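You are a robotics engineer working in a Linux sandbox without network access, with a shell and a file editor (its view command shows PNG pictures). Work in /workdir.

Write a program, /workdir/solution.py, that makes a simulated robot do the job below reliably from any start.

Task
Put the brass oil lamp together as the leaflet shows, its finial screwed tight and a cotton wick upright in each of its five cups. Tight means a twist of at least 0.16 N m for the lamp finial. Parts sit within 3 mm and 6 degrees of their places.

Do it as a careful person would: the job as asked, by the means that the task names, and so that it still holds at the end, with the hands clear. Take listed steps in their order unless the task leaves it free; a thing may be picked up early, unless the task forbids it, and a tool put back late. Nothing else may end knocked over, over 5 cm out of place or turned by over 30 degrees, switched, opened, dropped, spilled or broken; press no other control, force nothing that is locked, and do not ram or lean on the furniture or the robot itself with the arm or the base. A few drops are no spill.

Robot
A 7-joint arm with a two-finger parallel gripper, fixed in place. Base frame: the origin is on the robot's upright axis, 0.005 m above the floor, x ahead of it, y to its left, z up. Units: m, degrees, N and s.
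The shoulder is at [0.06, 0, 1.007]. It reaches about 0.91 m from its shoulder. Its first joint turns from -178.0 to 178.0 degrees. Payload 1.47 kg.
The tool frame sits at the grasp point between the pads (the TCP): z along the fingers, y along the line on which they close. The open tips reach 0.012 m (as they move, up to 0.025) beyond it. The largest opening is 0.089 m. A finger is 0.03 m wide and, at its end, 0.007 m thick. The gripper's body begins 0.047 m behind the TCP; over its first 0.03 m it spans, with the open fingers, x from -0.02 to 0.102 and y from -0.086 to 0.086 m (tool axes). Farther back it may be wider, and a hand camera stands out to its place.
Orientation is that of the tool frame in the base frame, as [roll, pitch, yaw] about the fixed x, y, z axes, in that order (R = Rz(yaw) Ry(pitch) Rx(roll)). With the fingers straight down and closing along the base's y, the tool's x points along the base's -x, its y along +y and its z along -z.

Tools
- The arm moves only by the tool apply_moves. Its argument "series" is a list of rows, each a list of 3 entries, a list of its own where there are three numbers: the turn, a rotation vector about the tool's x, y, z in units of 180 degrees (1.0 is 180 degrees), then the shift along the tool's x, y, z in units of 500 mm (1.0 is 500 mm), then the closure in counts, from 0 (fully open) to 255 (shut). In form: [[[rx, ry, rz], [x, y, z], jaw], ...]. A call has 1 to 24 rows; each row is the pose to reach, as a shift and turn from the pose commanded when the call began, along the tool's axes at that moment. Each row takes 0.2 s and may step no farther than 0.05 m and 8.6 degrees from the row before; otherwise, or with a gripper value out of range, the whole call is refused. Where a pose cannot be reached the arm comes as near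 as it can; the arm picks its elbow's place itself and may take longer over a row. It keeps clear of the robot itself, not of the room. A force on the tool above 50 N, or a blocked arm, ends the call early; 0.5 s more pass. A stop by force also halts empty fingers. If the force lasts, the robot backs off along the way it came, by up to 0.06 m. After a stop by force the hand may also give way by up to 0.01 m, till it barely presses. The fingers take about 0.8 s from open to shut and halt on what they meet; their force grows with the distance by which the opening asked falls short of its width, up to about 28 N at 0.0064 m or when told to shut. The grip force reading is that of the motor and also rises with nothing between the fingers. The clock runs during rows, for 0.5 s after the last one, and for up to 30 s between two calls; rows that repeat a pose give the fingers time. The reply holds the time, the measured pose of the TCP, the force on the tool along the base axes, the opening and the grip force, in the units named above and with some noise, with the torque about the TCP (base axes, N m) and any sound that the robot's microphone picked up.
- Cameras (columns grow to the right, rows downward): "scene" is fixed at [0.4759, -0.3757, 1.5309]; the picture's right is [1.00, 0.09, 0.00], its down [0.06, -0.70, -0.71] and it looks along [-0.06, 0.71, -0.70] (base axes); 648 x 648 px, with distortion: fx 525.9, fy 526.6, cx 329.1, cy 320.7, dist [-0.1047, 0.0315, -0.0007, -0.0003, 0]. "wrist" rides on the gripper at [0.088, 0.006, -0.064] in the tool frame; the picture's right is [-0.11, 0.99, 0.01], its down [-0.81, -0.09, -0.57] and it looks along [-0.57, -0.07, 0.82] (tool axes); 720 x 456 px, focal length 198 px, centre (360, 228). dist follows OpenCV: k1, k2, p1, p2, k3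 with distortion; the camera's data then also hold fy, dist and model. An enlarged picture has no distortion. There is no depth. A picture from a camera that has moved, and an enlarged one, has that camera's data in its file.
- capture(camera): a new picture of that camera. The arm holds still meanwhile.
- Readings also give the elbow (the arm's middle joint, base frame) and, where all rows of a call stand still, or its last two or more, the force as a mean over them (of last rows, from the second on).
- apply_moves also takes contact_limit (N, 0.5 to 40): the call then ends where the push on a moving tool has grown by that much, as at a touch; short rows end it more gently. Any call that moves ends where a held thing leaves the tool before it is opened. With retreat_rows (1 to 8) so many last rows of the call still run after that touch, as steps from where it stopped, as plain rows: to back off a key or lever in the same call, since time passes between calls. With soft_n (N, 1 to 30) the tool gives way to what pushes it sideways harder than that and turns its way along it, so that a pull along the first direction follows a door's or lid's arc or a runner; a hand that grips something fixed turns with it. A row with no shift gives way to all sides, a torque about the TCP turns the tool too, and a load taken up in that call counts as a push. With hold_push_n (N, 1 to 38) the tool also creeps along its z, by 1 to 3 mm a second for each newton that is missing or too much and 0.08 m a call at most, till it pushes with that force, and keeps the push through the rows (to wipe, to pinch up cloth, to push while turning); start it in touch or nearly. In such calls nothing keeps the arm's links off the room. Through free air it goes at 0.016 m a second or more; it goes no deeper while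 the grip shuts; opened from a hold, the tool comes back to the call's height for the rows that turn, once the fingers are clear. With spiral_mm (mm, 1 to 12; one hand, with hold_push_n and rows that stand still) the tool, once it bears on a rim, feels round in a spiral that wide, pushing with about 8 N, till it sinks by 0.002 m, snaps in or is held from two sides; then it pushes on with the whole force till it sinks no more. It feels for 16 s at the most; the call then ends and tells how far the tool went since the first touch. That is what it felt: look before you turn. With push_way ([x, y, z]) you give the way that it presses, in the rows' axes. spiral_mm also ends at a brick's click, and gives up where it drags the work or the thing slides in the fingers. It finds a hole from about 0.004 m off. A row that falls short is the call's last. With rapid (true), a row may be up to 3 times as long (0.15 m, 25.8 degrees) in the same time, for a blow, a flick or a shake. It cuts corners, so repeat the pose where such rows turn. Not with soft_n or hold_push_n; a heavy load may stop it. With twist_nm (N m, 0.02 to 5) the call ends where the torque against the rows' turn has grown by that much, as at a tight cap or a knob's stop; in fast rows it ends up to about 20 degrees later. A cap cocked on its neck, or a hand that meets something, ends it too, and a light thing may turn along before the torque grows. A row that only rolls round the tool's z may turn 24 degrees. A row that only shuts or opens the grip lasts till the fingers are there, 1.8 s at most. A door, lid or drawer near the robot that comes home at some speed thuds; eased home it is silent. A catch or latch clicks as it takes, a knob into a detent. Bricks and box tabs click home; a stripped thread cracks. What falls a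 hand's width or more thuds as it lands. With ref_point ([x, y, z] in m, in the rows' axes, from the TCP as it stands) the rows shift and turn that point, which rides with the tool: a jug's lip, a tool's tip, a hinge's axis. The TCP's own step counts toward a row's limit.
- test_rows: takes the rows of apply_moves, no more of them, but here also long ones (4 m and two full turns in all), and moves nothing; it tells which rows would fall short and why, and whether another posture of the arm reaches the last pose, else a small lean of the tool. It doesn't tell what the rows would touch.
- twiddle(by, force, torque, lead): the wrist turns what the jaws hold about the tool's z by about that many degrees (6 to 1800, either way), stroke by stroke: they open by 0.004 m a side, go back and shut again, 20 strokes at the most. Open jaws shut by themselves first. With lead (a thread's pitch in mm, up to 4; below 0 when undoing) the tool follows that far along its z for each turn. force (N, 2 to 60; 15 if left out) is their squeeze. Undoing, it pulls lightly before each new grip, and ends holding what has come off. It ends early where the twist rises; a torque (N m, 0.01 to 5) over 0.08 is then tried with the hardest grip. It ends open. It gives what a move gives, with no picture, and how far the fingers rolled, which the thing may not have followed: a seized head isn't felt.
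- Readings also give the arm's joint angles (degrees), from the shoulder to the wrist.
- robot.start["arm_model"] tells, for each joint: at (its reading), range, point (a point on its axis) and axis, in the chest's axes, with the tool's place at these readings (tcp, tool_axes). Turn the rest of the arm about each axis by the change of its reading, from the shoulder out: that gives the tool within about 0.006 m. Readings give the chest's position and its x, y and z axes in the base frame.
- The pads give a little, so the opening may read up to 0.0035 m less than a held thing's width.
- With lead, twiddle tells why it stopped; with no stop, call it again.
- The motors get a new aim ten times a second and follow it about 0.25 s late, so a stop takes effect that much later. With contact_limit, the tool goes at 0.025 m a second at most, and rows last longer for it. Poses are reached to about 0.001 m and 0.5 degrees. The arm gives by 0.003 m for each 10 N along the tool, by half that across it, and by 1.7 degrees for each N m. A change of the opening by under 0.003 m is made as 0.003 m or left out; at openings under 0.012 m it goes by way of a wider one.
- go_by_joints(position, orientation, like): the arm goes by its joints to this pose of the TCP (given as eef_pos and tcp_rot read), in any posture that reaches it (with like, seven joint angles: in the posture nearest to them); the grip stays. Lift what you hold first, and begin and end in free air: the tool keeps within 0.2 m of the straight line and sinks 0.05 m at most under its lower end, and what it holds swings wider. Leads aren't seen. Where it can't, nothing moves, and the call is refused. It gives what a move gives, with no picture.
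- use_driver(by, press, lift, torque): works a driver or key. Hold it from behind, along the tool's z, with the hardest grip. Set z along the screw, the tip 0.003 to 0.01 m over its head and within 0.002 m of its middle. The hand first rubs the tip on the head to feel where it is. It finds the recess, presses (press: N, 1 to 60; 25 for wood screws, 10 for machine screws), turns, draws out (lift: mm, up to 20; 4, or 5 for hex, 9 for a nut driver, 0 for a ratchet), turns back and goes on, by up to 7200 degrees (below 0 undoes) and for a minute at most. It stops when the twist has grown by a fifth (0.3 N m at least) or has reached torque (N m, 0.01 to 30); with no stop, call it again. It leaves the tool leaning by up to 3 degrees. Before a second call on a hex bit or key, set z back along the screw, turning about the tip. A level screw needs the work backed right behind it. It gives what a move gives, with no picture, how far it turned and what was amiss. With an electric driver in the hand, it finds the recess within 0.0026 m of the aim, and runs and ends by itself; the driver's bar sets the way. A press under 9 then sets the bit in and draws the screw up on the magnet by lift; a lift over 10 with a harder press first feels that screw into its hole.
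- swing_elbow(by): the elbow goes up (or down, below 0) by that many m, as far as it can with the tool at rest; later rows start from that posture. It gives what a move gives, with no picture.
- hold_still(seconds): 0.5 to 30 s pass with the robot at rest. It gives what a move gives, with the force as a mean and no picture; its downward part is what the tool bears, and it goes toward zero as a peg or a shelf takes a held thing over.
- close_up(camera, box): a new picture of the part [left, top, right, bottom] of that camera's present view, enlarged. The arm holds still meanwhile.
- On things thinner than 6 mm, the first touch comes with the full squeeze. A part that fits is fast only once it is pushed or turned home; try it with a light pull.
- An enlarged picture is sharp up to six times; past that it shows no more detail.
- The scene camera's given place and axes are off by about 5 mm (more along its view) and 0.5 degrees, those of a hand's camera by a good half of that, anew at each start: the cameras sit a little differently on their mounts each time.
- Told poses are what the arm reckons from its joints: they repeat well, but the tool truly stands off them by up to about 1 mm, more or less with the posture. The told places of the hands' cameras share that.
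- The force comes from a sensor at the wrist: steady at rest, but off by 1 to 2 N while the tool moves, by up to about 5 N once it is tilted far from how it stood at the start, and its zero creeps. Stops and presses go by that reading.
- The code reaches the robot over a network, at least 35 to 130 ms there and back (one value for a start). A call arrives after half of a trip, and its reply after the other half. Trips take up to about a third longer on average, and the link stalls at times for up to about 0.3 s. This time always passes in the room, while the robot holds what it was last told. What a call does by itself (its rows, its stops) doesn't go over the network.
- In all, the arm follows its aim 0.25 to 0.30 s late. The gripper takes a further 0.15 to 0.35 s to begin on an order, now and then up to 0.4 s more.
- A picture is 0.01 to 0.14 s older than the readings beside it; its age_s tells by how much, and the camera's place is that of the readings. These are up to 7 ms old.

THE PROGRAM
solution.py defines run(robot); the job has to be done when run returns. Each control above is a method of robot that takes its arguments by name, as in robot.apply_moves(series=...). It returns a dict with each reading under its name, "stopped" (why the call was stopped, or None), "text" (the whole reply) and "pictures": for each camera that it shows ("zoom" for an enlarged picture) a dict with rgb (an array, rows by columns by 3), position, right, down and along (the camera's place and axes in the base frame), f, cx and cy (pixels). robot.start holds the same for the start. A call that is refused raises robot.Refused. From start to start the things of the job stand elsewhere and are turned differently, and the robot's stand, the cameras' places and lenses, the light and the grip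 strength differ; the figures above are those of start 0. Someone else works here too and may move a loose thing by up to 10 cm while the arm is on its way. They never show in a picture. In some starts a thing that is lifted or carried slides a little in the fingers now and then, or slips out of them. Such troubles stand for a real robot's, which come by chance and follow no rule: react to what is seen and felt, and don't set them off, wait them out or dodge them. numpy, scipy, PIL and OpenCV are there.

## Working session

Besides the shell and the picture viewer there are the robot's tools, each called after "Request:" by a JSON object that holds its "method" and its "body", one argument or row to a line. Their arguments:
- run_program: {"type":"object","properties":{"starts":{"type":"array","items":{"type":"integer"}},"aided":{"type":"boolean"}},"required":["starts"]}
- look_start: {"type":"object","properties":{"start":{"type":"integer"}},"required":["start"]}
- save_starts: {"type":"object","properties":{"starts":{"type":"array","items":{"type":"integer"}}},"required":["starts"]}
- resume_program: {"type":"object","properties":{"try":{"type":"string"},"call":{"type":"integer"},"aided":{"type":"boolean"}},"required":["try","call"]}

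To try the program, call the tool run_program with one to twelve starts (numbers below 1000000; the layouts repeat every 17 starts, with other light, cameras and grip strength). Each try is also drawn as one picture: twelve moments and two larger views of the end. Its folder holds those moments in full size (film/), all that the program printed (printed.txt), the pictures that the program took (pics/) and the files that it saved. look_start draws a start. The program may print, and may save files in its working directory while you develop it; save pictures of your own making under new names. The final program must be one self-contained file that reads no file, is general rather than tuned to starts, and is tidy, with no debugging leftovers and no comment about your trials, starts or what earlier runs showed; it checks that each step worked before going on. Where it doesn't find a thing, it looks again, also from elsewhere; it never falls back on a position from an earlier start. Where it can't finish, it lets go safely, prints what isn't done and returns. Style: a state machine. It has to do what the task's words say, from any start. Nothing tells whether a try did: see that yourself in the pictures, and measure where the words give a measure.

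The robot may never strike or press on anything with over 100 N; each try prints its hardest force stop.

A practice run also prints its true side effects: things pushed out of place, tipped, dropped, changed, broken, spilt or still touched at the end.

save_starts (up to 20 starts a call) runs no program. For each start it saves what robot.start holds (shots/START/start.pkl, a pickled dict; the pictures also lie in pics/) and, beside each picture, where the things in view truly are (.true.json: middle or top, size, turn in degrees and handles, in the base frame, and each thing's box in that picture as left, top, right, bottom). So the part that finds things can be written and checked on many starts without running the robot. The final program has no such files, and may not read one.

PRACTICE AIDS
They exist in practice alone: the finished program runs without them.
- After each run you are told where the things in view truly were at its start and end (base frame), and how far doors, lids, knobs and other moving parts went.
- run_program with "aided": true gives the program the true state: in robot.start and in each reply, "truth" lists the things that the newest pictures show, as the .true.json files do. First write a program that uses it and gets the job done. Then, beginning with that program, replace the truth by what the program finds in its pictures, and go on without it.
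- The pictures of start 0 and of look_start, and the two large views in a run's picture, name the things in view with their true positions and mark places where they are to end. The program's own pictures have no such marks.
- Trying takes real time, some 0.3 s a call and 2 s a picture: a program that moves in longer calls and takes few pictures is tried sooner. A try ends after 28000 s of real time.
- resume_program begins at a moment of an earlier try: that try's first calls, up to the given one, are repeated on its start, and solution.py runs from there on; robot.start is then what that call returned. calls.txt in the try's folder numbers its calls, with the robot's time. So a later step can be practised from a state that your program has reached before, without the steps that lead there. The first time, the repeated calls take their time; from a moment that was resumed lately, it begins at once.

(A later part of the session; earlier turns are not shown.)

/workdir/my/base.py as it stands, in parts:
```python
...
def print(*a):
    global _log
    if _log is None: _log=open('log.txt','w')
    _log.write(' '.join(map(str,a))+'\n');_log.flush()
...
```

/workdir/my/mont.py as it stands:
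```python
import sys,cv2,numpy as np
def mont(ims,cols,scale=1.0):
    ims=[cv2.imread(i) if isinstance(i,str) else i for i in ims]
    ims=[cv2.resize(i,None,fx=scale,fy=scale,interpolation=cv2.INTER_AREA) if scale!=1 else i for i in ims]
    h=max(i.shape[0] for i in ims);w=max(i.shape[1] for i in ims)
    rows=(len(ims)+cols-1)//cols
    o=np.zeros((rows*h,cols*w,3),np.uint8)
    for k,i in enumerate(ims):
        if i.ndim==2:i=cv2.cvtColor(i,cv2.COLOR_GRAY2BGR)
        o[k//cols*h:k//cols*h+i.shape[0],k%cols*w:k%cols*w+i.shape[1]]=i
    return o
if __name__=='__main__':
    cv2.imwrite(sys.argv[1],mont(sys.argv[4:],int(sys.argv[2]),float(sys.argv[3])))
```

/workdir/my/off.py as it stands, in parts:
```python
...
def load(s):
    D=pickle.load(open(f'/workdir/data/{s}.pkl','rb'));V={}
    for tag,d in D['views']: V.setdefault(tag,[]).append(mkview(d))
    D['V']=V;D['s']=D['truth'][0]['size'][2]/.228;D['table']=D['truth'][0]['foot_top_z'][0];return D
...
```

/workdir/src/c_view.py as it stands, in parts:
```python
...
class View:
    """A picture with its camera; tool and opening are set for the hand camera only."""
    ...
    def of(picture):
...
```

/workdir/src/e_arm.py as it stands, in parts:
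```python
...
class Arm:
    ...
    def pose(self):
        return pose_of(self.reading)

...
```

```bash
cd /workdir && cat src/f_plan.py
```

```text
# ---------------------------------------------------------------- choosing grips

class Terrain:
    """Heights of the given point clouds round a place. The hand comes and goes vertically,
    so where it clears these heights, its whole way is clear."""
    CELL = 1.5 * MM
    MARGINS = np.array([3, 6, 9, 15, 24, 39, 60]) * MM

    def __init__(self, clouds, centre, floor, radius=0.42):
        self.origin, self.side = centre[:2] - radius, int(2 * radius / self.CELL)
        heights = np.full((self.side, self.side), floor, np.float32)
        for cloud in clouds:
            cloud = cloud[abs(cloud - centre)[:, :2].max(1) < radius - self.MARGINS[-1] - 3 * self.CELL]
            np.maximum.at(heights.ravel(), self._cells(cloud), cloud[:, 2].astype(np.float32))
        self.levels = []
        for growth in np.diff(self.MARGINS, prepend=0):
            heights = cv2.dilate(heights, disc(2 * round(growth / self.CELL) + 1))
            self.levels.append(heights.ravel())

    def _cells(self, points):
        cells = np.clip((points[..., :2] - self.origin) / self.CELL, 0, self.side - 1).astype(np.int32)
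        return cells[..., 0] * self.side + cells[..., 1]

    def room(self, points, gap):
        """For each set of points, the widest sideways margin within which they stay gap above everything."""
        cells, z = self._cells(points), (points[..., 2] - gap).astype(np.float32)
        room = np.zeros(points.shape[:-2])
        for margin, heights in zip(self.MARGINS, self.levels):
            clear = (heights[cells] <= z).all(-1)
            if not clear.any():
                break
            room = np.where(clear, margin, room)
        return room


@dataclass(frozen=True, eq=False)
class Grip:
    held: Thing                # the thing in the tool frame
    width: float
    cost: float

    @property
    def wide(self):
        return min(FULL_OPENING, self.width + 17 * MM)

    @property
    def loose(self):
        return min(FULL_OPENING, self.width + 10 * MM)

    def tool(self, thing, roll):
        return thing.pose @ Pose(np.zeros(3), turn(UP * roll)) @ self.held.pose.inverse()


@dataclass(frozen=True, eq=False)
class Site:
    """Where the hand takes or leaves a thing, and the arm's posture high above that."""
    thing: Thing
    tool: Pose
    joints: np.ndarray
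    cost: float


@lru_cache(None)
def hand_at(millimetres):
    return Hand(millimetres * MM)


def grips_for(thing, goal, sill):
    """Sound ways to hold a thing with its axis between the pads. The pads stay above what it lies on,
    and at the goal they stay more than sill above its lowest point."""
    heights, radii = thing.shape.silhouette * thing.scale
    x, depth = (v.ravel() * MM for v in np.meshgrid(np.arange(-14, 15, 2), np.arange(-1, 20, 0.5)))
    for band, lean in itertools.product(thing.shape.bands, np.arange(-170, 181, 10) * DEG):
        low, high, width = np.array(band) * MM * thing.scale
        R = tool_axes(0, lean).T
        pad, half = Hand(width).boxes[0]
        places = np.column_stack([x, 0 * x, fingertip(width) - depth]) - R[:, 2] * (low + high) / 2
        spare = np.inf
        for tilt, least in ((thing.tilt, 0), (goal.tilt, sill)):
            slant = min((np.angle(np.exp(1j * (lean + side * tilt))) for side in (1, -1)), key=lambda a: abs(a - 0.3))
            up = tool_axes(0, slant)[2]
            lowest = places @ up + (thing.shape.cloud @ R.T @ up).min() * thing.scale
            spare = np.minimum(spare, pad.p @ up - half @ abs(up) - lowest - least if -65 < slant / DEG < 105 else 0)
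        if spare.max() < 2 * MM:
            continue

        def inset(points):
            return (half[::2] - abs(points[:, ::2] + (places - pad.p)[:, None, ::2])).min(-1)

        bulge = np.flatnonzero(radii > width / 2 + 0.4 * MM)[::2]
        chords = np.sqrt(radii[bulge] ** 2 - width ** 2 / 4) * np.linspace(-1, 1, 15)[:, None]
        wider = (chords[..., None] * R[:, 0] + np.outer(heights[bulge], R[:, 2])).reshape(-1, 3)
        straight = heights[(heights >= low) & (heights <= high) & (radii > width / 2 - 0.4 * MM)]
        insets = inset(np.outer(straight, R[:, 2]))
        span = np.where(insets > 0.5 * MM, straight, 0).max(1) - np.where(insets > 0.5 * MM, straight, 1).min(1)
        sound = (inset(wider) < -0.8 * MM).all(1) & (insets.max(1) > 3 * MM) & (span > 3 * MM) & (spare > 2 * MM)
        cost = (4 / np.clip(insets.max(1) / MM, 1, 11) + 6 / np.clip(span / MM, 1, 12) + 0.3 * (lean / 1.6) ** 2
                + abs(x) * 5 + 0.3 / np.clip(spare / MM, 1, 6))
        for k in {np.where(choice, cost, np.inf).argmin()
                  for choice in (sound, sound & (spare > 5 * MM), sound & (x * np.sign(lean) < -9 * MM)) if choice.any()}:
            yield Grip(thing.at(Pose(places[k], R)), width, cost[k])


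class Planner:
    """Finds a grip with which the hand can take a thing and leave it at a goal without touching anything else."""
    ROLLS = np.arange(0, 360, 12) * DEG

    def __init__(self, model, table):
        self.model, self.table = model, table

    def aloft(self, tool, held=None):
        """The same pose at the height where the hand and what it holds pass over everything."""
        points = np.vstack([hand_at(30).fingers, hand_at(30).body] + ([held.cloud] if held else []))
        return tool.at_height(self.table.ceiling + 25 * MM - (points @ tool.R[2]).min())

    def site(self, grip, thing, terrain, opening, coming_from, rolls=ROLLS):
        """The best way for the hand, opened that far, to be at thing with this grip; None if there is none."""
        tools = np.array([grip.tool(thing, roll) for roll in rolls])
        costs = np.zeros(len(tools))
        shut, hand = hand_at(round(grip.width / MM)), hand_at(round(opening / MM))
        for points, gap, least in ((shut.fingers, MM, 3 * MM), (hand.body, 5 * MM, 6 * MM), (hand.fingers, MM, 3 * MM)):
            room = terrain.room(np.array([tool.out(points) for tool in tools]), gap)
            tools, costs = tools[room >= least], (costs + (least + 2 * MM) / (room + 4 * MM))[room >= least]
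            if not len(tools):
                return None
        rises = [self.aloft(tool, grip.held).p - tool.p for tool in tools]
        joints, strain, links = self.model.postures(tools)
        for share in (0, 0.25, 0.5, 0.75, 1):
            lower = joints
            joints, more, links = self.model.postures([t.shifted(share * r) for t, r in zip(tools, rises)], lower)
            usable = (abs(joints - lower).max(1) < 35 * DEG) & (terrain.room(links, 55 * MM) >= 60 * MM)
            strain = np.where(usable, np.maximum(strain, more), np.inf)
        costs += strain + 0.12 * norm((joints - coming_from)[:, 4:])
        best = costs.argmin()
        return Site(thing, tools[best], joints[best], costs[best]) if costs[best] < np.inf else None

    def route(self, start, start_joints, goal, goal_joints, held):
        """Rows of a sweep round the shoulder, aloft, that ends in the given posture; None if there is none."""
        share = np.linspace(0, 1, 25)
        bearings, reaches = (np.interp(share, (0, 1), measure(np.array([start.p, goal.p])))
                             for measure in (self.model.bearing, self.model.reach))
        near = start_joints + share[:, None] * (goal_joints - start_joints)
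        least = np.angle(complex(*goal.R[:2, 1]) * complex(*start.R[:2, 1]).conjugate())
        best, lowest = None, np.inf
        for spin, detour in itertools.product((least, least - np.copysign(2 * np.pi, least)),
                                              (0, -0.06, 0.06, -0.12, 0.12, -0.2, 0.2, -0.28)):
            unspun = Pose(goal.p, turn(-UP * spin) @ goal.R)
            poses = []
            for s, bearing, reach in zip(share, bearings, reaches + detour * np.sin(np.pi * share)):
                between = start.toward(unspun, s)
                pose = Pose(self.model.shoulder + reach * heading(bearing), turn(UP * spin * s) @ between.R)
                poses.append(pose.at_height(max(between.p[2], self.aloft(pose, held).p[2])))
            joints, strain, _ = self.model.postures(poses[1:-1], near[1:-1])
            jump = abs(np.diff([start_joints, *joints, goal_joints], axis=0)[:, 3:]).max()
            cost = strain.mean() + 3 * abs(detour) + 0.2 * abs(spin) + jump
            if jump < 40 * DEG and cost < lowest:
                best, lowest = [start, *poses[1:-1], goal], cost
        return best

    def stopovers(self, start, goal, held, depth=3):
        """Postures between two others such that swinging from one to the next keeps the hand aloft."""
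        middle = (start + goal) / 2
        first, pose, last = (self.model.forward(joints)[0] for joints in (start, middle, goal))
        sag = self.aloft(pose, held).p[2] - pose.p[2]
        if depth == 0 or (sag < 8 * MM and norm(pose.p - (first.p + last.p) / 2) < 0.12
                          and abs(goal - start)[4:6].max() < 90 * DEG):
            return []
        while self.aloft(pose, held).p[2] + 0.01 * depth > pose.p[2] and middle[1] > -60 * DEG:
            middle[1] -= DEG
            pose = self.model.forward(middle)[0]
        return self.stopovers(start, middle, held, depth - 1) + [middle] + self.stopovers(middle, goal, held, depth - 1)

    def plan(self, thing, goals, joints, sill=0.0, accept=lambda grip: True):
        """The cheapest (grip, site to take it, site to leave it), or None."""
        here = self.table.terrain(thing.middle, without=thing)
        ends = [(goal, self.table.terrain(goal.middle, without=thing)) for goal in goals]
        starts = [thing, thing.flipped()] if thing.shape.reversible else [thing]
        best, lowest = None, np.inf
        for grip in sorted(filter(accept, grips_for(thing, goals[0], sill)), key=lambda grip: grip.cost):
            if grip.cost + 1 > lowest:
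                break
            take = cheapest(self.site(grip, start, here, grip.wide, joints) for start in starts)
            if take and grip.cost + take.cost < lowest:
                leave = cheapest(self.site(grip, goal, there, grip.loose, take.joints) for goal, there in ends)
                if leave and grip.cost + take.cost + leave.cost < lowest:
                    best, lowest = (grip, take, leave), grip.cost + take.cost + leave.cost
        return best


def cheapest(sites):
    return min(filter(None, sites), key=lambda site: site.cost, default=None)
```

```bash
cd /workdir && cat my/aid.py my/exp0.py my/exp2.py my/off.py
```

```text
def shape_of(n):
    for k,s in (('foot',FOOT),('bell',BELL),('wide',WIDE),('vase',VASE),('narrow',NARROW),('neck',NECK),('dish',DISH),('finial',FINIAL),('cotton',WICK)):
        if k in n: return s
def true_thing(t,s,az=None):
    sh=shape_of(t['name']);R=turn(UP*t['yaw']*DEG)@turn([0,-t['tilt']*DEG,0])
    if az is not None: R=turn(UP*az)@turn([0,t['tilt']*DEG,0])
    if sh is DISH:
        R=R@turn(UP*90*DEG);return Thing(sh,Pose(np.array(t['centre'])-R[:,2]*sh.height*s/2-R[:,0]*.0054*s,R),s)
    if sh is FOOT: R=np.eye(3)
    return Thing(sh,Pose(np.array(t['centre'])-R[:,2]*sh.height*s/2,R),s)
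def furnish(T,more):
    for k,t in more.items():
        R=turn(UP*t['yaw']*DEG)
        if 'board' in k: T.boards.append(Slab(Pose(np.r_[t['centre'][:2],t['foot_top_z'][1]],R),np.array(t['size'][:2])/2))
        if 'leaflet' in k: T.leaflet=Slab(Pose(np.array(t['centre'])-R[:,1]*.02,R@turn([60*DEG,0,0])),np.array([.2,.145]))
def resumed_arm(robot):
    import pickle
    if 'wrist' in robot.start.get('pictures',{}) and 'arm_model' in robot.start and robot.start['time']<.1: return Arm(robot)
    S=pickle.load(open('/workdir/shots/0/start.pkl','rb'))
    r=robot.hold_still(seconds=.5)
    robot.start={**S,**r,'pictures':robot.capture(camera='wrist')['pictures'],'arm_model':S['arm_model']}
    arm=Arm(robot);arm.model=Kinematics(S)
    arm.jaw=255 if r['grip_force']>15 else round(255*(1-r['opening']/FULL_OPENING))
    return arm
import pickle,time
LOG=open('log.txt','w');NP=[0]
np.set_printoptions(precision=2,suppress=True,linewidth=170)
def log(*a): print(*a,file=LOG,flush=True)
def draw(v,things,tag):
    im=np.ascontiguousarray(v.rgb[...,::-1])
    for t in things:
        P,A,o=t.edges(v.pose.p,1.5*MM);ok=v.shows(P)
        for u in v.project(P[ok]): cv2.circle(im,tuple(np.round(u*8).astype(int)),5,(255,0,0),-1,cv2.LINE_AA,3)
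    NP[0]+=1;pickle.dump(dict(png=cv2.imencode('.png',v.rgb)[1],pose=(v.pose.p,v.pose.R),focal=v.focal,centre=v.centre,tool=(v.tool.p,v.tool.R),opening=v.opening,things=[(t.shape.name,t.pose.p,t.pose.R,t.scale) for t in things]),open(f'd{NP[0]:03d}.pkl','wb'));cv2.putText(im,tag,(3,14),0,.5,(0,0,255),1);cv2.imwrite(f'd{NP[0]:03d}.jpg',im)
def lean_of(a): return round(np.degrees(np.arctan2(a[0],-a[2])),1)
class W:
    def __init__(s,robot):
        s.arm=arm=resumed_arm(robot);s.K=arm.model;s.held=None
        tr=pickle.load(open('/workdir/data/%d.pkl'%LAY,'rb'))['truth'] if robot.start['time']>.1 else robot.start['truth'];sc=tr[0]['size'][2]/.228;s.sc=sc
        s.T=Table(true_thing(tr[0],sc),s.K.shoulder);s.P=Planner(s.K,s.T);s.more={}
        s.tr=tr
    def note(s):
        for t in s.arm.reading.get('truth',[]):
            if 'board' in t['name'] or 'leaf' in t['name']: s.more[t['name']]=t
    def rise(s):
        a=s.P.aloft(s.arm.aim,s.held)
        if a.p[2]>s.arm.aim.p[2]+.002: s.arm.move(a)
    def travel(s,tool,joints=None):
        s.rise();arm=s.arm
        if joints is None: joints=s.K.postures([tool])[0][0]
        r=s.held and s.P.route(arm.aim,arm.joints,tool,joints,s.held)
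        if r: arm.move(*r[1:])
        else:
            for q in s.P.stopovers(arm.joints,joints,s.held): log('via',np.degrees(q).round());arm.swing_to(s.K.forward(q)[0],q)
            arm.swing_to(tool,joints)
        log('  t',arm.reading['time'],np.degrees(joints).round(),arm.reading['joint angles'])
    def calibrate(s):
        arm=s.arm;f=s.T.foot;F=f.pose.p;b=s.K.bearing(F);rad=heading(b);tan=heading(b+np.pi/2);S=[]
        ring=np.array([F+.09*heading(a) for a in np.arange(8)*np.pi/4])
        for eye,az in ((F+UP*.46-rad*.06,b),(F+UP*.38+tan*.2,b+np.pi/2),(F+UP*.42+tan*.16,b-np.pi/2),(F+UP*.38-tan*.2,b-np.pi/2)):
            s.travel(arm.viewpoint(eye,F+UP*.1,az));arm.rest()
            V=[arm.photograph(ring,.02),arm.photograph(f.top-UP*.015,.03)];arm.rest();s.note()
            u=fit(fit(f,V,6*MM,tilt=.001),V,1.5*MM,tilt=.01);S+=[(u,v) for v in V];log('cal',u.support)
        s.T.foot,arm.mount_error=fit_mount(S);log('foot',(s.T.foot.pose.p-F)*1000,s.T.foot.scale/s.sc)
        arm.wide_view();arm.rest();s.note()
        furnish(s.T,s.more);log(list(s.more))
        for t in s.tr:
            if shape_of(t['name']) in (None,FOOT): continue
            u=true_thing(t,s.sc)
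            if t['tilt']>3:
                V=[];bb=s.K.bearing(u.middle)
                for side in(1,-1):
                    eye=s.K.shoulder*[1,1,0]+np.clip(s.K.reach(u.middle),.42,.6)*heading(bb)+side*.12*heading(bb+np.pi/2)+UP*(F[2]+.42)
                    s.travel(arm.viewpoint(eye,u.middle));arm.rest();V.append(arm.photograph(u.middle,.05).facing(u.middle,u.extent+.02,.4*MM))
                u=max((fit(fit(true_thing(t,s.sc,a*DEG),V,5*MM),V) for a in range(0,360,30)),key=lambda u:u.support);log(t['name'],u.support,u.tilt/DEG)
            s.T.loose.append(u)
    def truth(s,shape,near):
        c=[t for t in s.arm.reading.get('truth',[]) if shape_of(t['name']) is shape]
        if not c: return None
        t=min(c,key=lambda t:norm(np.array(t['centre'])-near));return (true_thing(t,s.sc).middle-near)*1000,t['tilt']
    def pick(s,u,grip,site):
        arm=s.arm;thing=site.thing
        log('PICK',u.shape.name,'lean',lean_of(grip.held.axis),grip.held.pose.p*1000,grip.cost,site.cost)
        s.travel(s.P.aloft(site.tool),site.joints);arm.jaw=round(255*(1-grip.wide/FULL_OPENING));V=[]
        side=site.tool.R[:,1]
        for off in (UP*.09,UP*.03):
            arm.move(site.tool.shifted(off));arm.rest();V.append(arm.photograph(thing.middle,thing.extent+.012))
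        seen=fit(thing,V,size=.01,tilt=(1 if thing.tilt<.05 or thing.tilt>3.1 else 10)*DEG);draw(V[0],[seen],'pre');draw(V[1],[seen],'pre')
        log(' seen',seen.support,(seen.middle-thing.middle)*1000,seen.scale/thing.scale,seen.tilt/DEG,s.truth(u.shape,seen.middle))
        tool=site.tool.shifted(seen.middle-thing.middle)
        f0=arm.rest()
        ok=arm.feel(tool.shifted(UP*.004),5) and arm.feel(tool,5,.008);log(' down',ok,arm.reading['contact_force'],(arm.pose.p-tool.p)*1000)
        arm.set_opening(0);log(' shut',arm.opening,grip.width,arm.reading['grip_force'],arm.reading['contact_force'])
        s.held=seen.at(arm.pose.inverse()@seen.pose);s.T.loose.remove(u)
        arm.move(arm.aim.shifted(UP*.05),speed=.08);log(' weight',arm.rest()-f0,arm.opening)
        s.look_held(arm.photograph(arm.pose.out(s.held.middle),s.held.extent+.012))
    def look_held(s,v,more=()):
        h=s.held;w=fit(h.at(v.tool@h.pose),[v],tilt=10*DEG,shift=5*MM);draw(v,[w,*more],'held');s.held=w.at(v.tool.inverse()@w.pose)
        log(' held',round(w.support,2),(s.held.middle-h.middle)*1000,'y',round(s.held.middle[1]*1000,1),'lean',lean_of(s.held.axis),round(s.held.axis[1]/DEG,1),s.truth(h.shape,w.middle))
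    def find_tip(s,site):
        arm=s.arm;foot=s.T.foot;V=[]
        top=site.tool.shifted(UP*(foot.top[2]+.025-site.thing.pose.p[2]));top=top.at_height(max(top.p[2],s.P.aloft(top,s.held).p[2]))
        side=top.R[:,1];back=np.cross(UP,side)*(.06 if s.held.shape is DISH else 0)
        back=back*np.sign(-back@top.R[:,0]+1e-9)
        s.travel(top.shifted(side*.04+back),site.joints)
        for k in (1,-1):
            if k<0: arm.move(top.shifted(-side*.04+back))
            arm.rest();V.append(arm.photograph([foot.top-UP*.02,*arm.pose.out(s.held.cloud[::40])],.015))
        f=fit(foot,V,tilt=.001,hidden_by=[]);log(' tip',f.support,(f.top-foot.top)*1000)
        for v in V: s.look_held(v,[f])
        return f,top
    def upright(s,tool,bottom):
        w=tool@s.held.pose;ax=w.R[:,2];ax=unit(ax-tool.R[:,1]*(ax@tool.R[:,1]))
        return tool.turned(swing(ax,UP),w.p).shifted(bottom-w.p)
    def thread(s,grip,site):
        arm=s.arm;f,top=s.find_tip(site);at=s.upright(top,f.top);drop=f.top[2]-(site.thing.pose.p[2]+f.pose.p[2]-s.T.foot.pose.p[2])
        arm.move(at.shifted(UP*.025));arm.move(at.shifted(UP*.005));f0=arm.rest()
        for d,sp in ((.008,.008),(drop-.005,.025),(drop+.0015,.008)):
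            ok=arm.feel(at.shifted(-UP*d),5,sp);log(' feel',ok,round(d*1000,1),round((at.p[2]-arm.pose.p[2])*1000,1),arm.rest()-f0,arm.reading['moment'],s.truth(FOOT,s.T.foot.middle))
            if not ok: break
        draw(arm.wide_view(),[],'down')
        arm.set_opening(grip.loose);h=s.held;s.held=None;s.T.mounted.append(site.thing.at(s.T.foot.pose.inverse()@site.thing.pose))
        s.rise();log(' done',arm.reading['time'],s.truth(h.shape,site.thing.middle),s.truth(FOOT,s.T.foot.middle))
    def restore(s,path):
        d=pickle.load(open(path,'rb'));SH={x.name:x for x in STEM+(DISH,FINIAL,WICK,FOOT)};un=lambda t:Thing(SH[t[0]],Pose(t[1],t[2]),t[3])
        s.arm.mount_error=Pose(*d['err']);s.T.foot=un(d['foot']);s.T.loose=[un(t) for t in d['loose']];s.T.mounted=[un(t) for t in d['mounted']];s.more=d['more'];furnish(s.T,s.more)
    def store(w):
        pk=lambda t:(t.shape.name,t.pose.p,t.pose.R,t.scale);T=w.T
        pickle.dump(dict(err=(w.arm.mount_error.p,w.arm.mount_error.R),foot=pk(T.foot),loose=[pk(t) for t in T.loose],mounted=[pk(t) for t in T.mounted],more=w.more),open('state.pkl','wb'))
    def tru(s,name):
        s.arm.wide_view();s.arm.rest();return [t for t in s.arm.reading['truth'] if name in t['name']]
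LAY=1
def run(robot):
    w=W(robot);arm=w.arm;K=w.K;w.restore('/workdir/runs/015_start1/state.pkl');T=w.T
    u=[x for x in T.loose if x.shape is FINIAL][0];goal=u.at(Pose(T.lamp[-1].top))
    for k in range(3):
        g,a,b=w.P.plan(u,[goal],arm.joints,-.02)
        try: w.pick(u,g,a);break
        except Setback as e:
            log(e);w.held=None;arm.set_opening(.08);arm.rest();V=[arm.photograph(u.middle,.05)]
            u=max((fit(fit(u.resting(np.r_[u.middle[:2],.748],t*DEG,np.arctan2(u.axis[1],u.axis[0])+d*DEG),V,6*MM,shift=.005),V) for t in(90,108) for d in(-30,-15,0,15,30)),key=lambda u:u.support);log('again',u.support,u.tilt/DEG);T.loose.append(u)
    w.travel(w.P.aloft(b.tool,w.held),b.joints);f=T.foot;at=w.upright(b.tool,f.top+[0,.0007,0])
    arm.move(at.shifted(UP*.004));f0=arm.rest()
    ok=arm.feel(arm.aim.at_height(at.p[2]-.012),4,.005);F=arm.rest()-f0;log(ok,(at.p[2]-arm.pose.p[2])*1000,F,arm.reading['moment'])
    arm.set_opening(g.loose);w.held=None
    u=Thing(FINIAL,Pose(T.foot.top-UP*.0035),T.scale);b=K.bearing(u.middle);V=[];T.mounted.append(u.at(T.foot.pose.inverse()@u.pose))
    def tool(u,az): return Pose(u.pose.p+UP*(.003+fingertip(.029)),tool_axes(az,0))
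    arm.jaw=110
    w.travel(w.P.aloft(tool(u,b+1.5)))
    for az in (b+1.5,b):
        arm.move(tool(u,az).shifted(UP*.04));arm.rest();V.append(arm.photograph(u.middle,.04))
    v=fit(u,V,tilt=2*DEG);log(v.support,(v.pose.p-u.pose.p)*1000,v.tilt/DEG,[(fit(u,[x],tilt=DEG).pose.p-u.pose.p)*1000 for x in V]);draw(V[1],[v],'fin')
    log(arm.feel(tool(v,b),5));f0=arm.rest()
    for k in range(5):
        r=arm.call('twiddle',by=1800,force=15,torque=.25,lead=1.25);arm.aim=arm.pose;log(r['text']);log(w.tru('finial'),w.tru('dish'),w.tru('foot'))
        draw(arm.photograph(u.middle,.04),[],'tw')
        if 'tight' in r['text'] or r['stopped']: break
import sys,os,glob,pickle,time
sys.path.insert(0,'/workdir/my')
from mont import mont
for _f in sorted(glob.glob('/workdir/src/*.py')): exec(compile(open(_f).read(),_f,'exec'))
np.set_printoptions(precision=2,suppress=True,linewidth=170)
def mkview(d): return View(cv2.imdecode(d['png'],1),Pose(*d['pose']),d['focal'],d['centre'],tool=Pose(*d['tool']),opening=d['opening'])
def load(s):
    D=pickle.load(open(f'/workdir/data/{s}.pkl','rb'));V={}
    for tag,d in D['views']: V.setdefault(tag,[]).append(mkview(d))
    D['V']=V;D['s']=D['truth'][0]['size'][2]/.228;D['table']=D['truth'][0]['foot_top_z'][0];return D
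def shape_of(n):
    for k,s in (('foot',FOOT),('bell',BELL),('wide',WIDE),('vase',VASE),('narrow',NARROW),('neck',NECK),('dish',DISH),('finial',FINIAL),('cotton',WICK)):
        if k in n: return s
def true_thing(t,s):
    sh=shape_of(t['name']);R=turn(UP*t['yaw']*DEG)@turn([0,-t['tilt']*DEG,0])
    if sh is DISH:
        R=R@turn(UP*90*DEG);return Thing(sh,Pose(np.array(t['centre'])-R[:,2]*sh.height*s/2-R[:,0]*.0054*s,R),s)
    return Thing(sh,Pose(np.array(t['centre'])-R[:,2]*sh.height*s/2,R),s)
def draw(v,things,k=1,txt=None,sp=1.5):
    im=cv2.resize(v.rgb[...,::-1],None,fx=k,fy=k)
    for t in things:
        P,A,o=t.edges(v.pose.p,sp*MM);ok=v.shows(P)
        for u,oo in zip(v.project(P[ok]),o[ok]): cv2.circle(im,tuple(np.round(((u+.5)*k-.5)*8).astype(int)),5,(255,0,0) if oo else (255,0,255),-1,cv2.LINE_AA,3)
    if txt is not None: cv2.putText(im,str(txt),(3,14),0,.45,(0,0,255),1)
    return im
```

```bash
cd /workdir && cat my/collect.py my/mont.py my/cal.py my/t3.py my/exp3.py; ls data; python3 -c "
import pickle
D=pickle.load(open('data/1.pkl','rb'));print(D.keys());print(D['truth'][0]);print(D['truth'][1]);print(D['more']);print([(t,d['focal'],len(d['png'])) for t,d in D['views']][:22]); print(D['scene'].keys())
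g=pickle.load(open('data/gt.pkl','rb'));print(g[1][0]);c=pickle.load(open('data/cal.pkl','rb'));print(c[1])"
```

```text
import pickle,time
def run(robot):
    log=open('log.txt','w')
    arm=Arm(robot);T=robot.start['truth'];K=arm.model;out=[];allT={}
    foot=[t for t in T if 'foot' in t['name']][0];F=np.r_[foot['centre'][:2],foot['foot_top_z'][0]];tip=np.r_[F[:2],foot['foot_top_z'][1]]
    def go(pose):
        q=K.postures(pose)
        if not q: print('noik',pose.p,file=log);return False
        try: arm.swing_to(pose,q[0])
        except Setback as e: print(e,file=log);return False
        a=arm.pose;arm.rest();b=arm.pose
        print('go',np.degrees(q[0]).round(),arm.reading['joint angles'],((a.p-pose.p)*1000).round(1),((b.p-pose.p)*1000).round(1),file=log);return True
    def shot(tag,pts,m,z=1.3):
        b=arm.pose
        v=arm.photograph(pts,m,z) if m<1 else arm.wide_view()
        for t in arm.reading.get('truth',[]):
            if 'wick' not in t['name'] or 'board' in t['name']: allT[t['name']]=t
        out.append((tag,dict(png=cv2.imencode('.png',v.rgb)[1],pose=(v.pose.p,v.pose.R),focal=v.focal,centre=v.centre,tool=(v.tool.p,v.tool.R),opening=v.opening)))
        print(tag,((v.tool.p-b.p)*1000).round(1),file=log)
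    arm.move(arm.pose.at_height(1.12))
    b=K.bearing(F);rad=heading(b);tan=heading(b+np.pi/2)
    ring=np.array([F+.09*heading(a) for a in np.arange(8)*np.pi/4]+[tip])
    for eye,az in ((F+UP*.46-rad*.06,b),(F+UP*.36+tan*.2,b+np.pi/2),(F+UP*.36-tan*.2,b-np.pi/2),(F+UP*.42+tan*.16,b-np.pi/2)):
        if go(arm.viewpoint(eye,F+UP*.1,az)):
            shot('foot',ring[:8],.02);shot('tip',tip-UP*.015,.03)
    for side in (0,):
        c=F+rad*.04
        if go(arm.viewpoint(c+UP*.56-.03*heading(b+side*38*DEG),c)):
            shot('wide',c,1.);shot('leaf',[F+rad*a+tan*bb+UP*h for a,h in((.14,0),(.42,.27)) for bb in(-.3,.3)],.01,2.4);arm.rest();shot('mid',F,.2)
            if 0: shot('tile%d'%side,[c+dr*heading(b+side*38*DEG)+dd*heading(b+side*38*DEG) for dd in (-.18,.18)],.01)
    L=F+rad*.25+UP*.12
    for side in():
        if go(arm.viewpoint(F+UP*.42-rad*.02+side*.12*tan,L)): shot('leaf',L,.25)
    for grp in (['bell','collar','vase','neck','finial'],['dish','cotton']):
        G=[(i,t) for i,t in enumerate(T) if any(n in t['name'] for n in grp)]
        c=np.mean([t['centre'] for i,t in G],0);bb=K.bearing(c)
        for side in (1,-1):
            eye=K.shoulder*[1,1,0]+np.clip(K.reach(c),.42,.6)*heading(bb)+side*.14*heading(bb+np.pi/2)+UP*(F[2]+.42)
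            if go(arm.viewpoint(eye,c)):
                shot('pano',[c+.27*heading(a) for a in np.arange(12)*np.pi/6],.01,3.)
                for i,t in G: shot(i,np.array(t['centre']),.09 if 'dish' in t['name'] else .055)
    pickle.dump(dict(views=out,truth=T,more=allT,scene=robot.start['pictures']['scene'],mount=(arm.told_mount.p,arm.told_mount.R)),open('o.pkl','wb'))
    print(arm.reading['text'],list(robot.capture(camera='wrist')),file=log);log.close()
import sys,cv2,numpy as np
def mont(ims,cols,scale=1.0):
    ims=[cv2.imread(i) if isinstance(i,str) else i for i in ims]
    ims=[cv2.resize(i,None,fx=scale,fy=scale,interpolation=cv2.INTER_AREA) if scale!=1 else i for i in ims]
    h=max(i.shape[0] for i in ims);w=max(i.shape[1] for i in ims)
    rows=(len(ims)+cols-1)//cols
    o=np.zeros((rows*h,cols*w,3),np.uint8)
    for k,i in enumerate(ims):
        if i.ndim==2:i=cv2.cvtColor(i,cv2.COLOR_GRAY2BGR)
        o[k//cols*h:k//cols*h+i.shape[0],k%cols*w:k%cols*w+i.shape[1]]=i
    return o
if __name__=='__main__':
    cv2.imwrite(sys.argv[1],mont(sys.argv[4:],int(sys.argv[2]),float(sys.argv[3])))
exec(open('my/off.py').read())
C={}
for s in range(0,18):
    D=load(s);M=Pose(*D['mount']);t=true_thing(D['truth'][0],D['s']);S=[]
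    for V in list(zip(D['V']['foot'],D['V']['tip']))+[D['V']['mid']]:
        u=fit(fit(t,V,6*MM,tilt=.001),V,1.5*MM,tilt=.01);S+=[(u,v) for v in V]
    f,err=fit_mount(S);E=[];sup=[];C[s]=(err.p,err.R,f.pose.p,f.scale)
    for i,tt in enumerate(D['truth']):
        sh=shape_of(tt['name'])
        if sh not in STEM+(DISH,) or tt['tilt']: continue
        u=true_thing(tt,f.scale);V=[replace(v,pose=v.pose@err).facing(u.middle,u.extent+.01,.3*MM) for v in D['V'][i]]
        w=fit(u,V);E.append(w.pose.p-u.pose.p);sup.append(w.support)
    tcp=M.inverse().p
    print(s,min(u.support for u,v in S).__round__(2),err.p*1000,turn_vector(err.R)*1000,'foot',(f.pose.p-t.pose.p)*1000,round(f.scale/D['s']*100,2),'parts',np.mean(E[:-1],0)*1000,(np.std(E[:-1],0)*1000).max().round(1),'dish',(E[-1]*1000).round(1),np.min(sup).round(2))
pickle.dump(C,open('data/cal.pkl','wb'))
exec(open('my/off.py').read());exec(open('my/aid.py').read())
G=pickle.load(open('data/gt.pkl','rb'));SH={s.name:s for s in STEM+(DISH,FINIAL,WICK)}
def lean_of(g): a=g.held.axis;return round(np.degrees(np.arctan2(a[0],-a[2])))
def show(s,u,r,t):
    if r is None: print(s,u.shape.name,round(u.tilt/DEG),'NONE',round(K.reach(u.middle),2),round(time.time()-t,1));return
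    g,a,b=r
    print(s,u.shape.name[:6],round(u.tilt/DEG),'r',round(K.reach(u.middle),2),'lean',lean_of(g),np.array([g.cost,a.cost,b.cost]),np.degrees(a.joints[3:]).round(),np.degrees(b.joints[3:]).round(),round(time.time()-t,1),flush=True)
for s in map(int,sys.argv[1:]):
    D=load(s);S=pickle.load(open(f'shots/{s}/start.pkl','rb'));K=Kinematics(S);sc=D['s']
    T=Table(true_thing(D['truth'][0],sc),K.shoulder);furnish(T,D['more'])
    T.loose=[Thing(SH[n],Pose(p,R),sc) for n,p,R in G[s]];P=Planner(K,T);h=SEAT_HEIGHT*sc
    for sh in STEM+(DISH,):
        u=[x for x in T.loose if x.shape is sh][0];goal=u.at(T.foot.pose.shifted(UP*h))
        t=time.time();show(s,u,P.plan(u,[goal],np.zeros(7)),t)
        T.loose.remove(u);T.mounted.append(u.at(Pose(UP*h)));h+=u.height
    u=[x for x in T.loose if x.shape is FINIAL][0];b=min(T.boards,key=lambda b:norm(b.pose.p-u.middle))
    t=time.time();show(s,u,P.plan(u,[u.resting(b.pose.p)],np.zeros(7)),t);T.loose.remove(u);dish=T.lamp[-1];T.mounted.append(u.at(Pose(UP*h)))
    for u in [x for x in T.loose if x.tilt>.3]+T.loose[:1]:
        t=time.time();show(s,u,P.plan(u,[u.at(dish.pose.shifted((c+UP*CUP_FLOOR)*sc+UP*.002)) for c in CUP_PLACES],np.zeros(7),(CUP_RIM-CUP_FLOOR)*sc-.0025),t)
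LAY=1
def run(robot):
    w=W(robot);arm=w.arm;K=w.K;w.restore('/workdir/runs/018_start1/state.pkl');T=w.T
    u=Thing(FINIAL,Pose(T.foot.top-UP*.0035),T.scale);b=K.bearing(u.middle);V=[]
    def tool(u,az): return Pose(u.pose.p+UP*(.003+fingertip(.029)),tool_axes(az,0))
    arm.jaw=110;T.mounted.append(u.at(T.foot.pose.inverse()@u.pose));arm.call('hold_still',seconds=10);log(w.tru('finial'))
    w.travel(w.P.aloft(tool(u,b+1.5)).shifted(UP*.03))
    for az in (b+1.5,b):
        arm.move(tool(u,az).shifted(UP*.03));arm.rest();V.append(arm.photograph(u.middle,.04))
    v=fit(u,V,tilt=2*DEG);log(v.support,(v.pose.p-u.pose.p)*1000,v.tilt/DEG,[(fit(u,[x],tilt=DEG).pose.p-u.pose.p)*1000 for x in V]);draw(V[1],[v],'fin')
    log(arm.feel(tool(v,b),5));f0=arm.rest()
    for k in range(5):
        r=arm.call('twiddle',by=1800,force=15,torque=.25,lead=1.25);arm.aim=arm.pose;log(r['text'],{k:x for k,x in r.items() if k not in('text','truth','pictures')}.keys(),r['stopped']);log(w.tru('finial'),w.tru('dish'),w.tru('foot'))
        draw(arm.photograph(u.middle,.04),[],'tw')
        if 'tight' in r['text'] or r['stopped']: break
0.pkl
1.pkl
10.pkl
11.pkl
12.pkl
13.pkl
14.pkl
15.pkl
16.pkl
17.pkl
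2.pkl
3.pkl
4.pkl
5.pkl
6.pkl
7.pkl
8.pkl
9.pkl
cal.pkl
gt.pkl
dict_keys(['views', 'truth', 'more', 'scene', 'mount'])
{'name': 'lamp foot', 'centre': [0.346, 0.354, 0.853], 'size': [0.177, 0.177, 0.235], 'yaw': 43.0, 'tilt': 0, 'foot_top_z': [0.736, 0.97]}
{'name': 'lamp bell', 'centre': [0.157, 0.659, 0.766], 'size': [0.058, 0.058, 0.035], 'yaw': 75.0, 'tilt': 0, 'foot_top_z': [0.748, 0.783]}
{'lamp foot': {'name': 'lamp foot', 'centre': [0.346, 0.354, 0.853], 'size': [0.177, 0.177, 0.235], 'yaw': 43.0, 'tilt': 0, 'foot_top_z': [0.736, 0.97]}, 'lamp bell': {'name': 'lamp bell', 'centre': [0.157, 0.659, 0.766], 'size': [0.058, 0.058, 0.035], 'yaw': 75.0, 'tilt': 0, 'foot_top_z': [0.748, 0.783]}, 'wide lamp collar': {'name': 'wide lamp collar', 'centre': [0.107, 0.401, 0.756], 'size': [0.054, 0.054, 0.015], 'yaw': -131.0, 'tilt': 0, 'foot_top_z': [0.748, 0.764]}, 'lamp vase': {'name': 'lamp vase', 'centre': [0.23, 0.555, 0.777], 'size': [0.045, 0.045, 0.057], 'yaw': 11.0, 'tilt': 0, 'foot_top_z': [0.748, 0.805]}, 'narrow lamp collar': {'name': 'narrow lamp collar', 'centre': [0.154, 0.543, 0.756], 'size': [0.037, 0.037, 0.015], 'yaw': -178.0, 'tilt': 0, 'foot_top_z': [0.748, 0.764]}, 'lamp neck': {'name': 'lamp neck', 'centre': [0.171, 0.418, 0.764], 'size': [0.029, 0.029, 0.031], 'yaw': -47.0, 'tilt': 0, 'foot_top_z': [0.748, 0.779]}, 'lamp oil dish': {'name': 'lamp oil dish', 'centre': [0.605, 0.265, 0.767], 'size': [0.138, 0.133, 0.037], 'yaw': -10.0, 'tilt': 0, 'foot_top_z': [0.748, 0.785]}, 'lamp finial': {'name': 'lamp finial', 'centre': [0.009, 0.585, 0.763], 'size': [0.03, 0.03, 0.054], 'yaw': 126.0, 'tilt': 90, 'foot_top_z': [0.748, 0.778]}, 'lamp stem board': {'name': 'lamp stem board', 'centre': [0.158, 0.575, 0.742], 'size': [0.247, 0.317, 0.013], 'yaw': -46.0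, 'tilt': 0, 'foot_top_z': [0.736, 0.748]}, 'oil lamp leaflet': {'name': 'oil lamp leaflet', 'centre': [0.5, 0.645, 0.866], 'size': [0.412, 0.189, 0.26], 'yaw': -45.0, 'tilt': 0, 'foot_top_z': [0.736, 0.996]}, 'lamp wick board': {'name': 'lamp wick board', 'centre': [0.561, 0.204, 0.742], 'size': [0.247, 0.317, 0.013], 'yaw': -38.0, 'tilt': 0, 'foot_top_z': [0.736, 0.748]}}
[('foot', array([878.9, 878.9]), 402212), ('tip', array([1237.8, 1237.8]), 357911), ('foot', array([728.1, 728.1]), 361585), ('tip', array([1237.8, 1237.8]), 359445), ('foot', array([729.2, 729.2]), 358235), ('tip', array([1237.8, 1237.8]), 358759), ('foot', array([911.2, 911.2]), 358726), ('tip', array([1237.8, 1237.8]), 341192), ('wide', array([206.3, 206.3]), 407769), ('leaf', array([613.4158024, 613.4158024]), 862131), ('mid', array([570.1, 570.1]), 415789), ('pano', array([605.10851692, 605.10851692]), 828544), (1, array([1160.4, 1160.4]), 317615), (2, array([1237.8, 1237.8]), 348011), (3, array([1237.8, 1237.8]), 322088), (4, array([1237.8, 1237.8]), 319068), (5, array([1237.8, 1237.8]), 359532), (12, array([1237.8, 1237.8]), 331986), ('pano', array([620.47813622, 620.47813622]), 862902), (1, array([1092.1, 1092.1]), 319248), (2, array([1237.8, 1237.8]), 337636), (3, array([1237.8, 1237.8]), 341336)]
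dict_keys(['position', 'right', 'down', 'along', 'f', 'cx', 'cy', 'fy', 'dist', 'model', 'age_s', 'rgb'])
('bell', array([0.157     , 0.659     , 0.74847807]), array([[ 0.25881905, -0.96592583,  0.        ],
       [ 0.96592583,  0.25881905,  0.        ],
       [ 0.        ,  0.        ,  1.        ]]))
(array([ 0.00068669,  0.00208886, -0.00247568]), array([[ 0.99999651, -0.00208145, -0.00162767],
       [ 0.0020898 ,  0.99998457,  0.00514716],
       [ 0.00161693, -0.00515054,  0.99998543]]), array([0.34655543, 0.35426493, 0.73462867]), np.float64(1.0345816919829631))
```

View /workdir/start0/pics/000_scene.png

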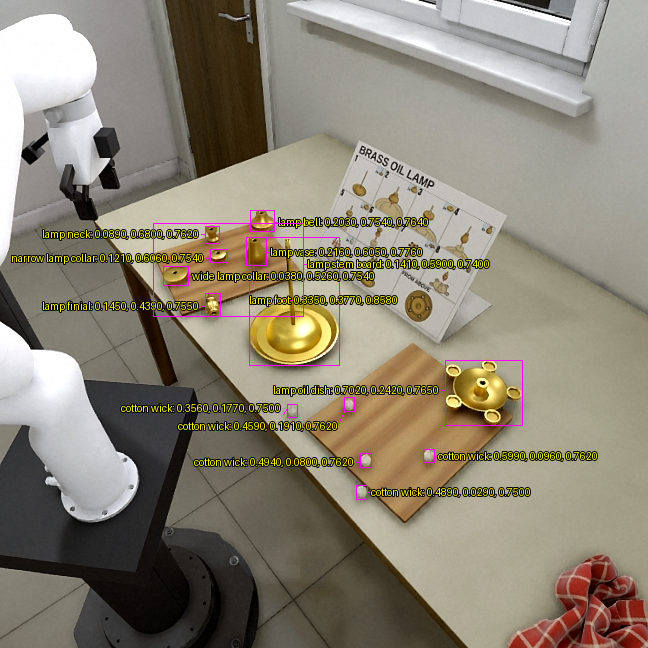

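```bash
cd /workdir && cat > my/v1.py <<'E'
exec(open('my/off.py').read())
ims=[]
for s in range(18):
    S=pickle.load(open(f'shots/{s}/start.pkl','rb'));v=View.of(S['pictures']['scene']);ims.append(v.rgb[...,::-1]);print(s,v.pose.p,v.focal,v.size,S['eef_pos'])
cv2.imwrite('my/a.png',mont(ims,6,.5))
D=load(5);cv2.imwrite('my/b.png',mont([v.rgb[...,::-1] for v in D['V']['pano']+D['V']['leaf']+D['V']['wide']],3,.55))
E
python3 my/v1.py
```

```text
0 [ 0.48 -0.38  1.53] [525.9 526.6] [648 648] [0.0185, 0.3568, 1.0662]
1 [ 0.47 -0.4   1.41] [654.7 652.8] [648 648] [0.2185, 0.2954, 1.044]
2 [-0.04  0.65  1.37] [696.2 697.4] [648 648] [0.4933, -0.2039, 0.9886]
3 [ 0.45 -0.47  1.95] [733.3 732.8] [648 648] [0.1883, 0.3925, 1.0337]
4 [-0.03  0.58  1.57] [681.8 683.9] [648 648] [0.4522, 0.0993, 1.027]
5 [ 0.55 -0.66  1.7 ] [783.5 782.8] [648 648] [0.1038, 0.3886, 1.0663]
6 [-0.75  0.35  1.54] [737.3 737. ] [648 648] [0.4414, 0.1407, 0.9941]
7 [-0.05 -0.55  1.4 ] [587.7 589.1] [648 648] [0.4762, -0.2416, 1.0044]
8 [-0.54  0.46  1.77] [783.5 780.2] [648 648] [0.4612, 0.0369, 1.0485]
9 [ 0.48 -0.52  1.85] [791.3 790.1] [648 648] [0.1052, 0.4462, 1.0848]
10 [-0.13 -0.44  1.42] [679.4 677.5] [648 648] [0.4358, -0.3088, 1.0298]
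11 [-0.11 -0.55  1.55] [612.7 613. ] [648 648] [0.4881, -0.2167, 0.9932]
12 [ 0.66 -0.54  1.81] [799.2 801.7] [648 648] [0.3301, 0.3367, 1.0285]
13 [-0.34  0.85  1.84] [807.2 806. ] [648 648] [0.4442, 0.2963, 1.0197]
14 [0.06 0.95 1.57] [799.2 797.9] [648 648] [0.3511, -0.268, 1.016]
15 [0.13 0.78 1.46] [662.1 661.9] [648 648] [0.3606, 0.0233, 1.0904]
16 [ 0.81 -0.17  1.55] [615.3 614.7] [648 648] [0.2659, 0.3032, 0.9931]
17 [-0.39  0.4   1.54] [548.4 548.2] [648 648] [0.3978, 0.1, 1.0719]
```

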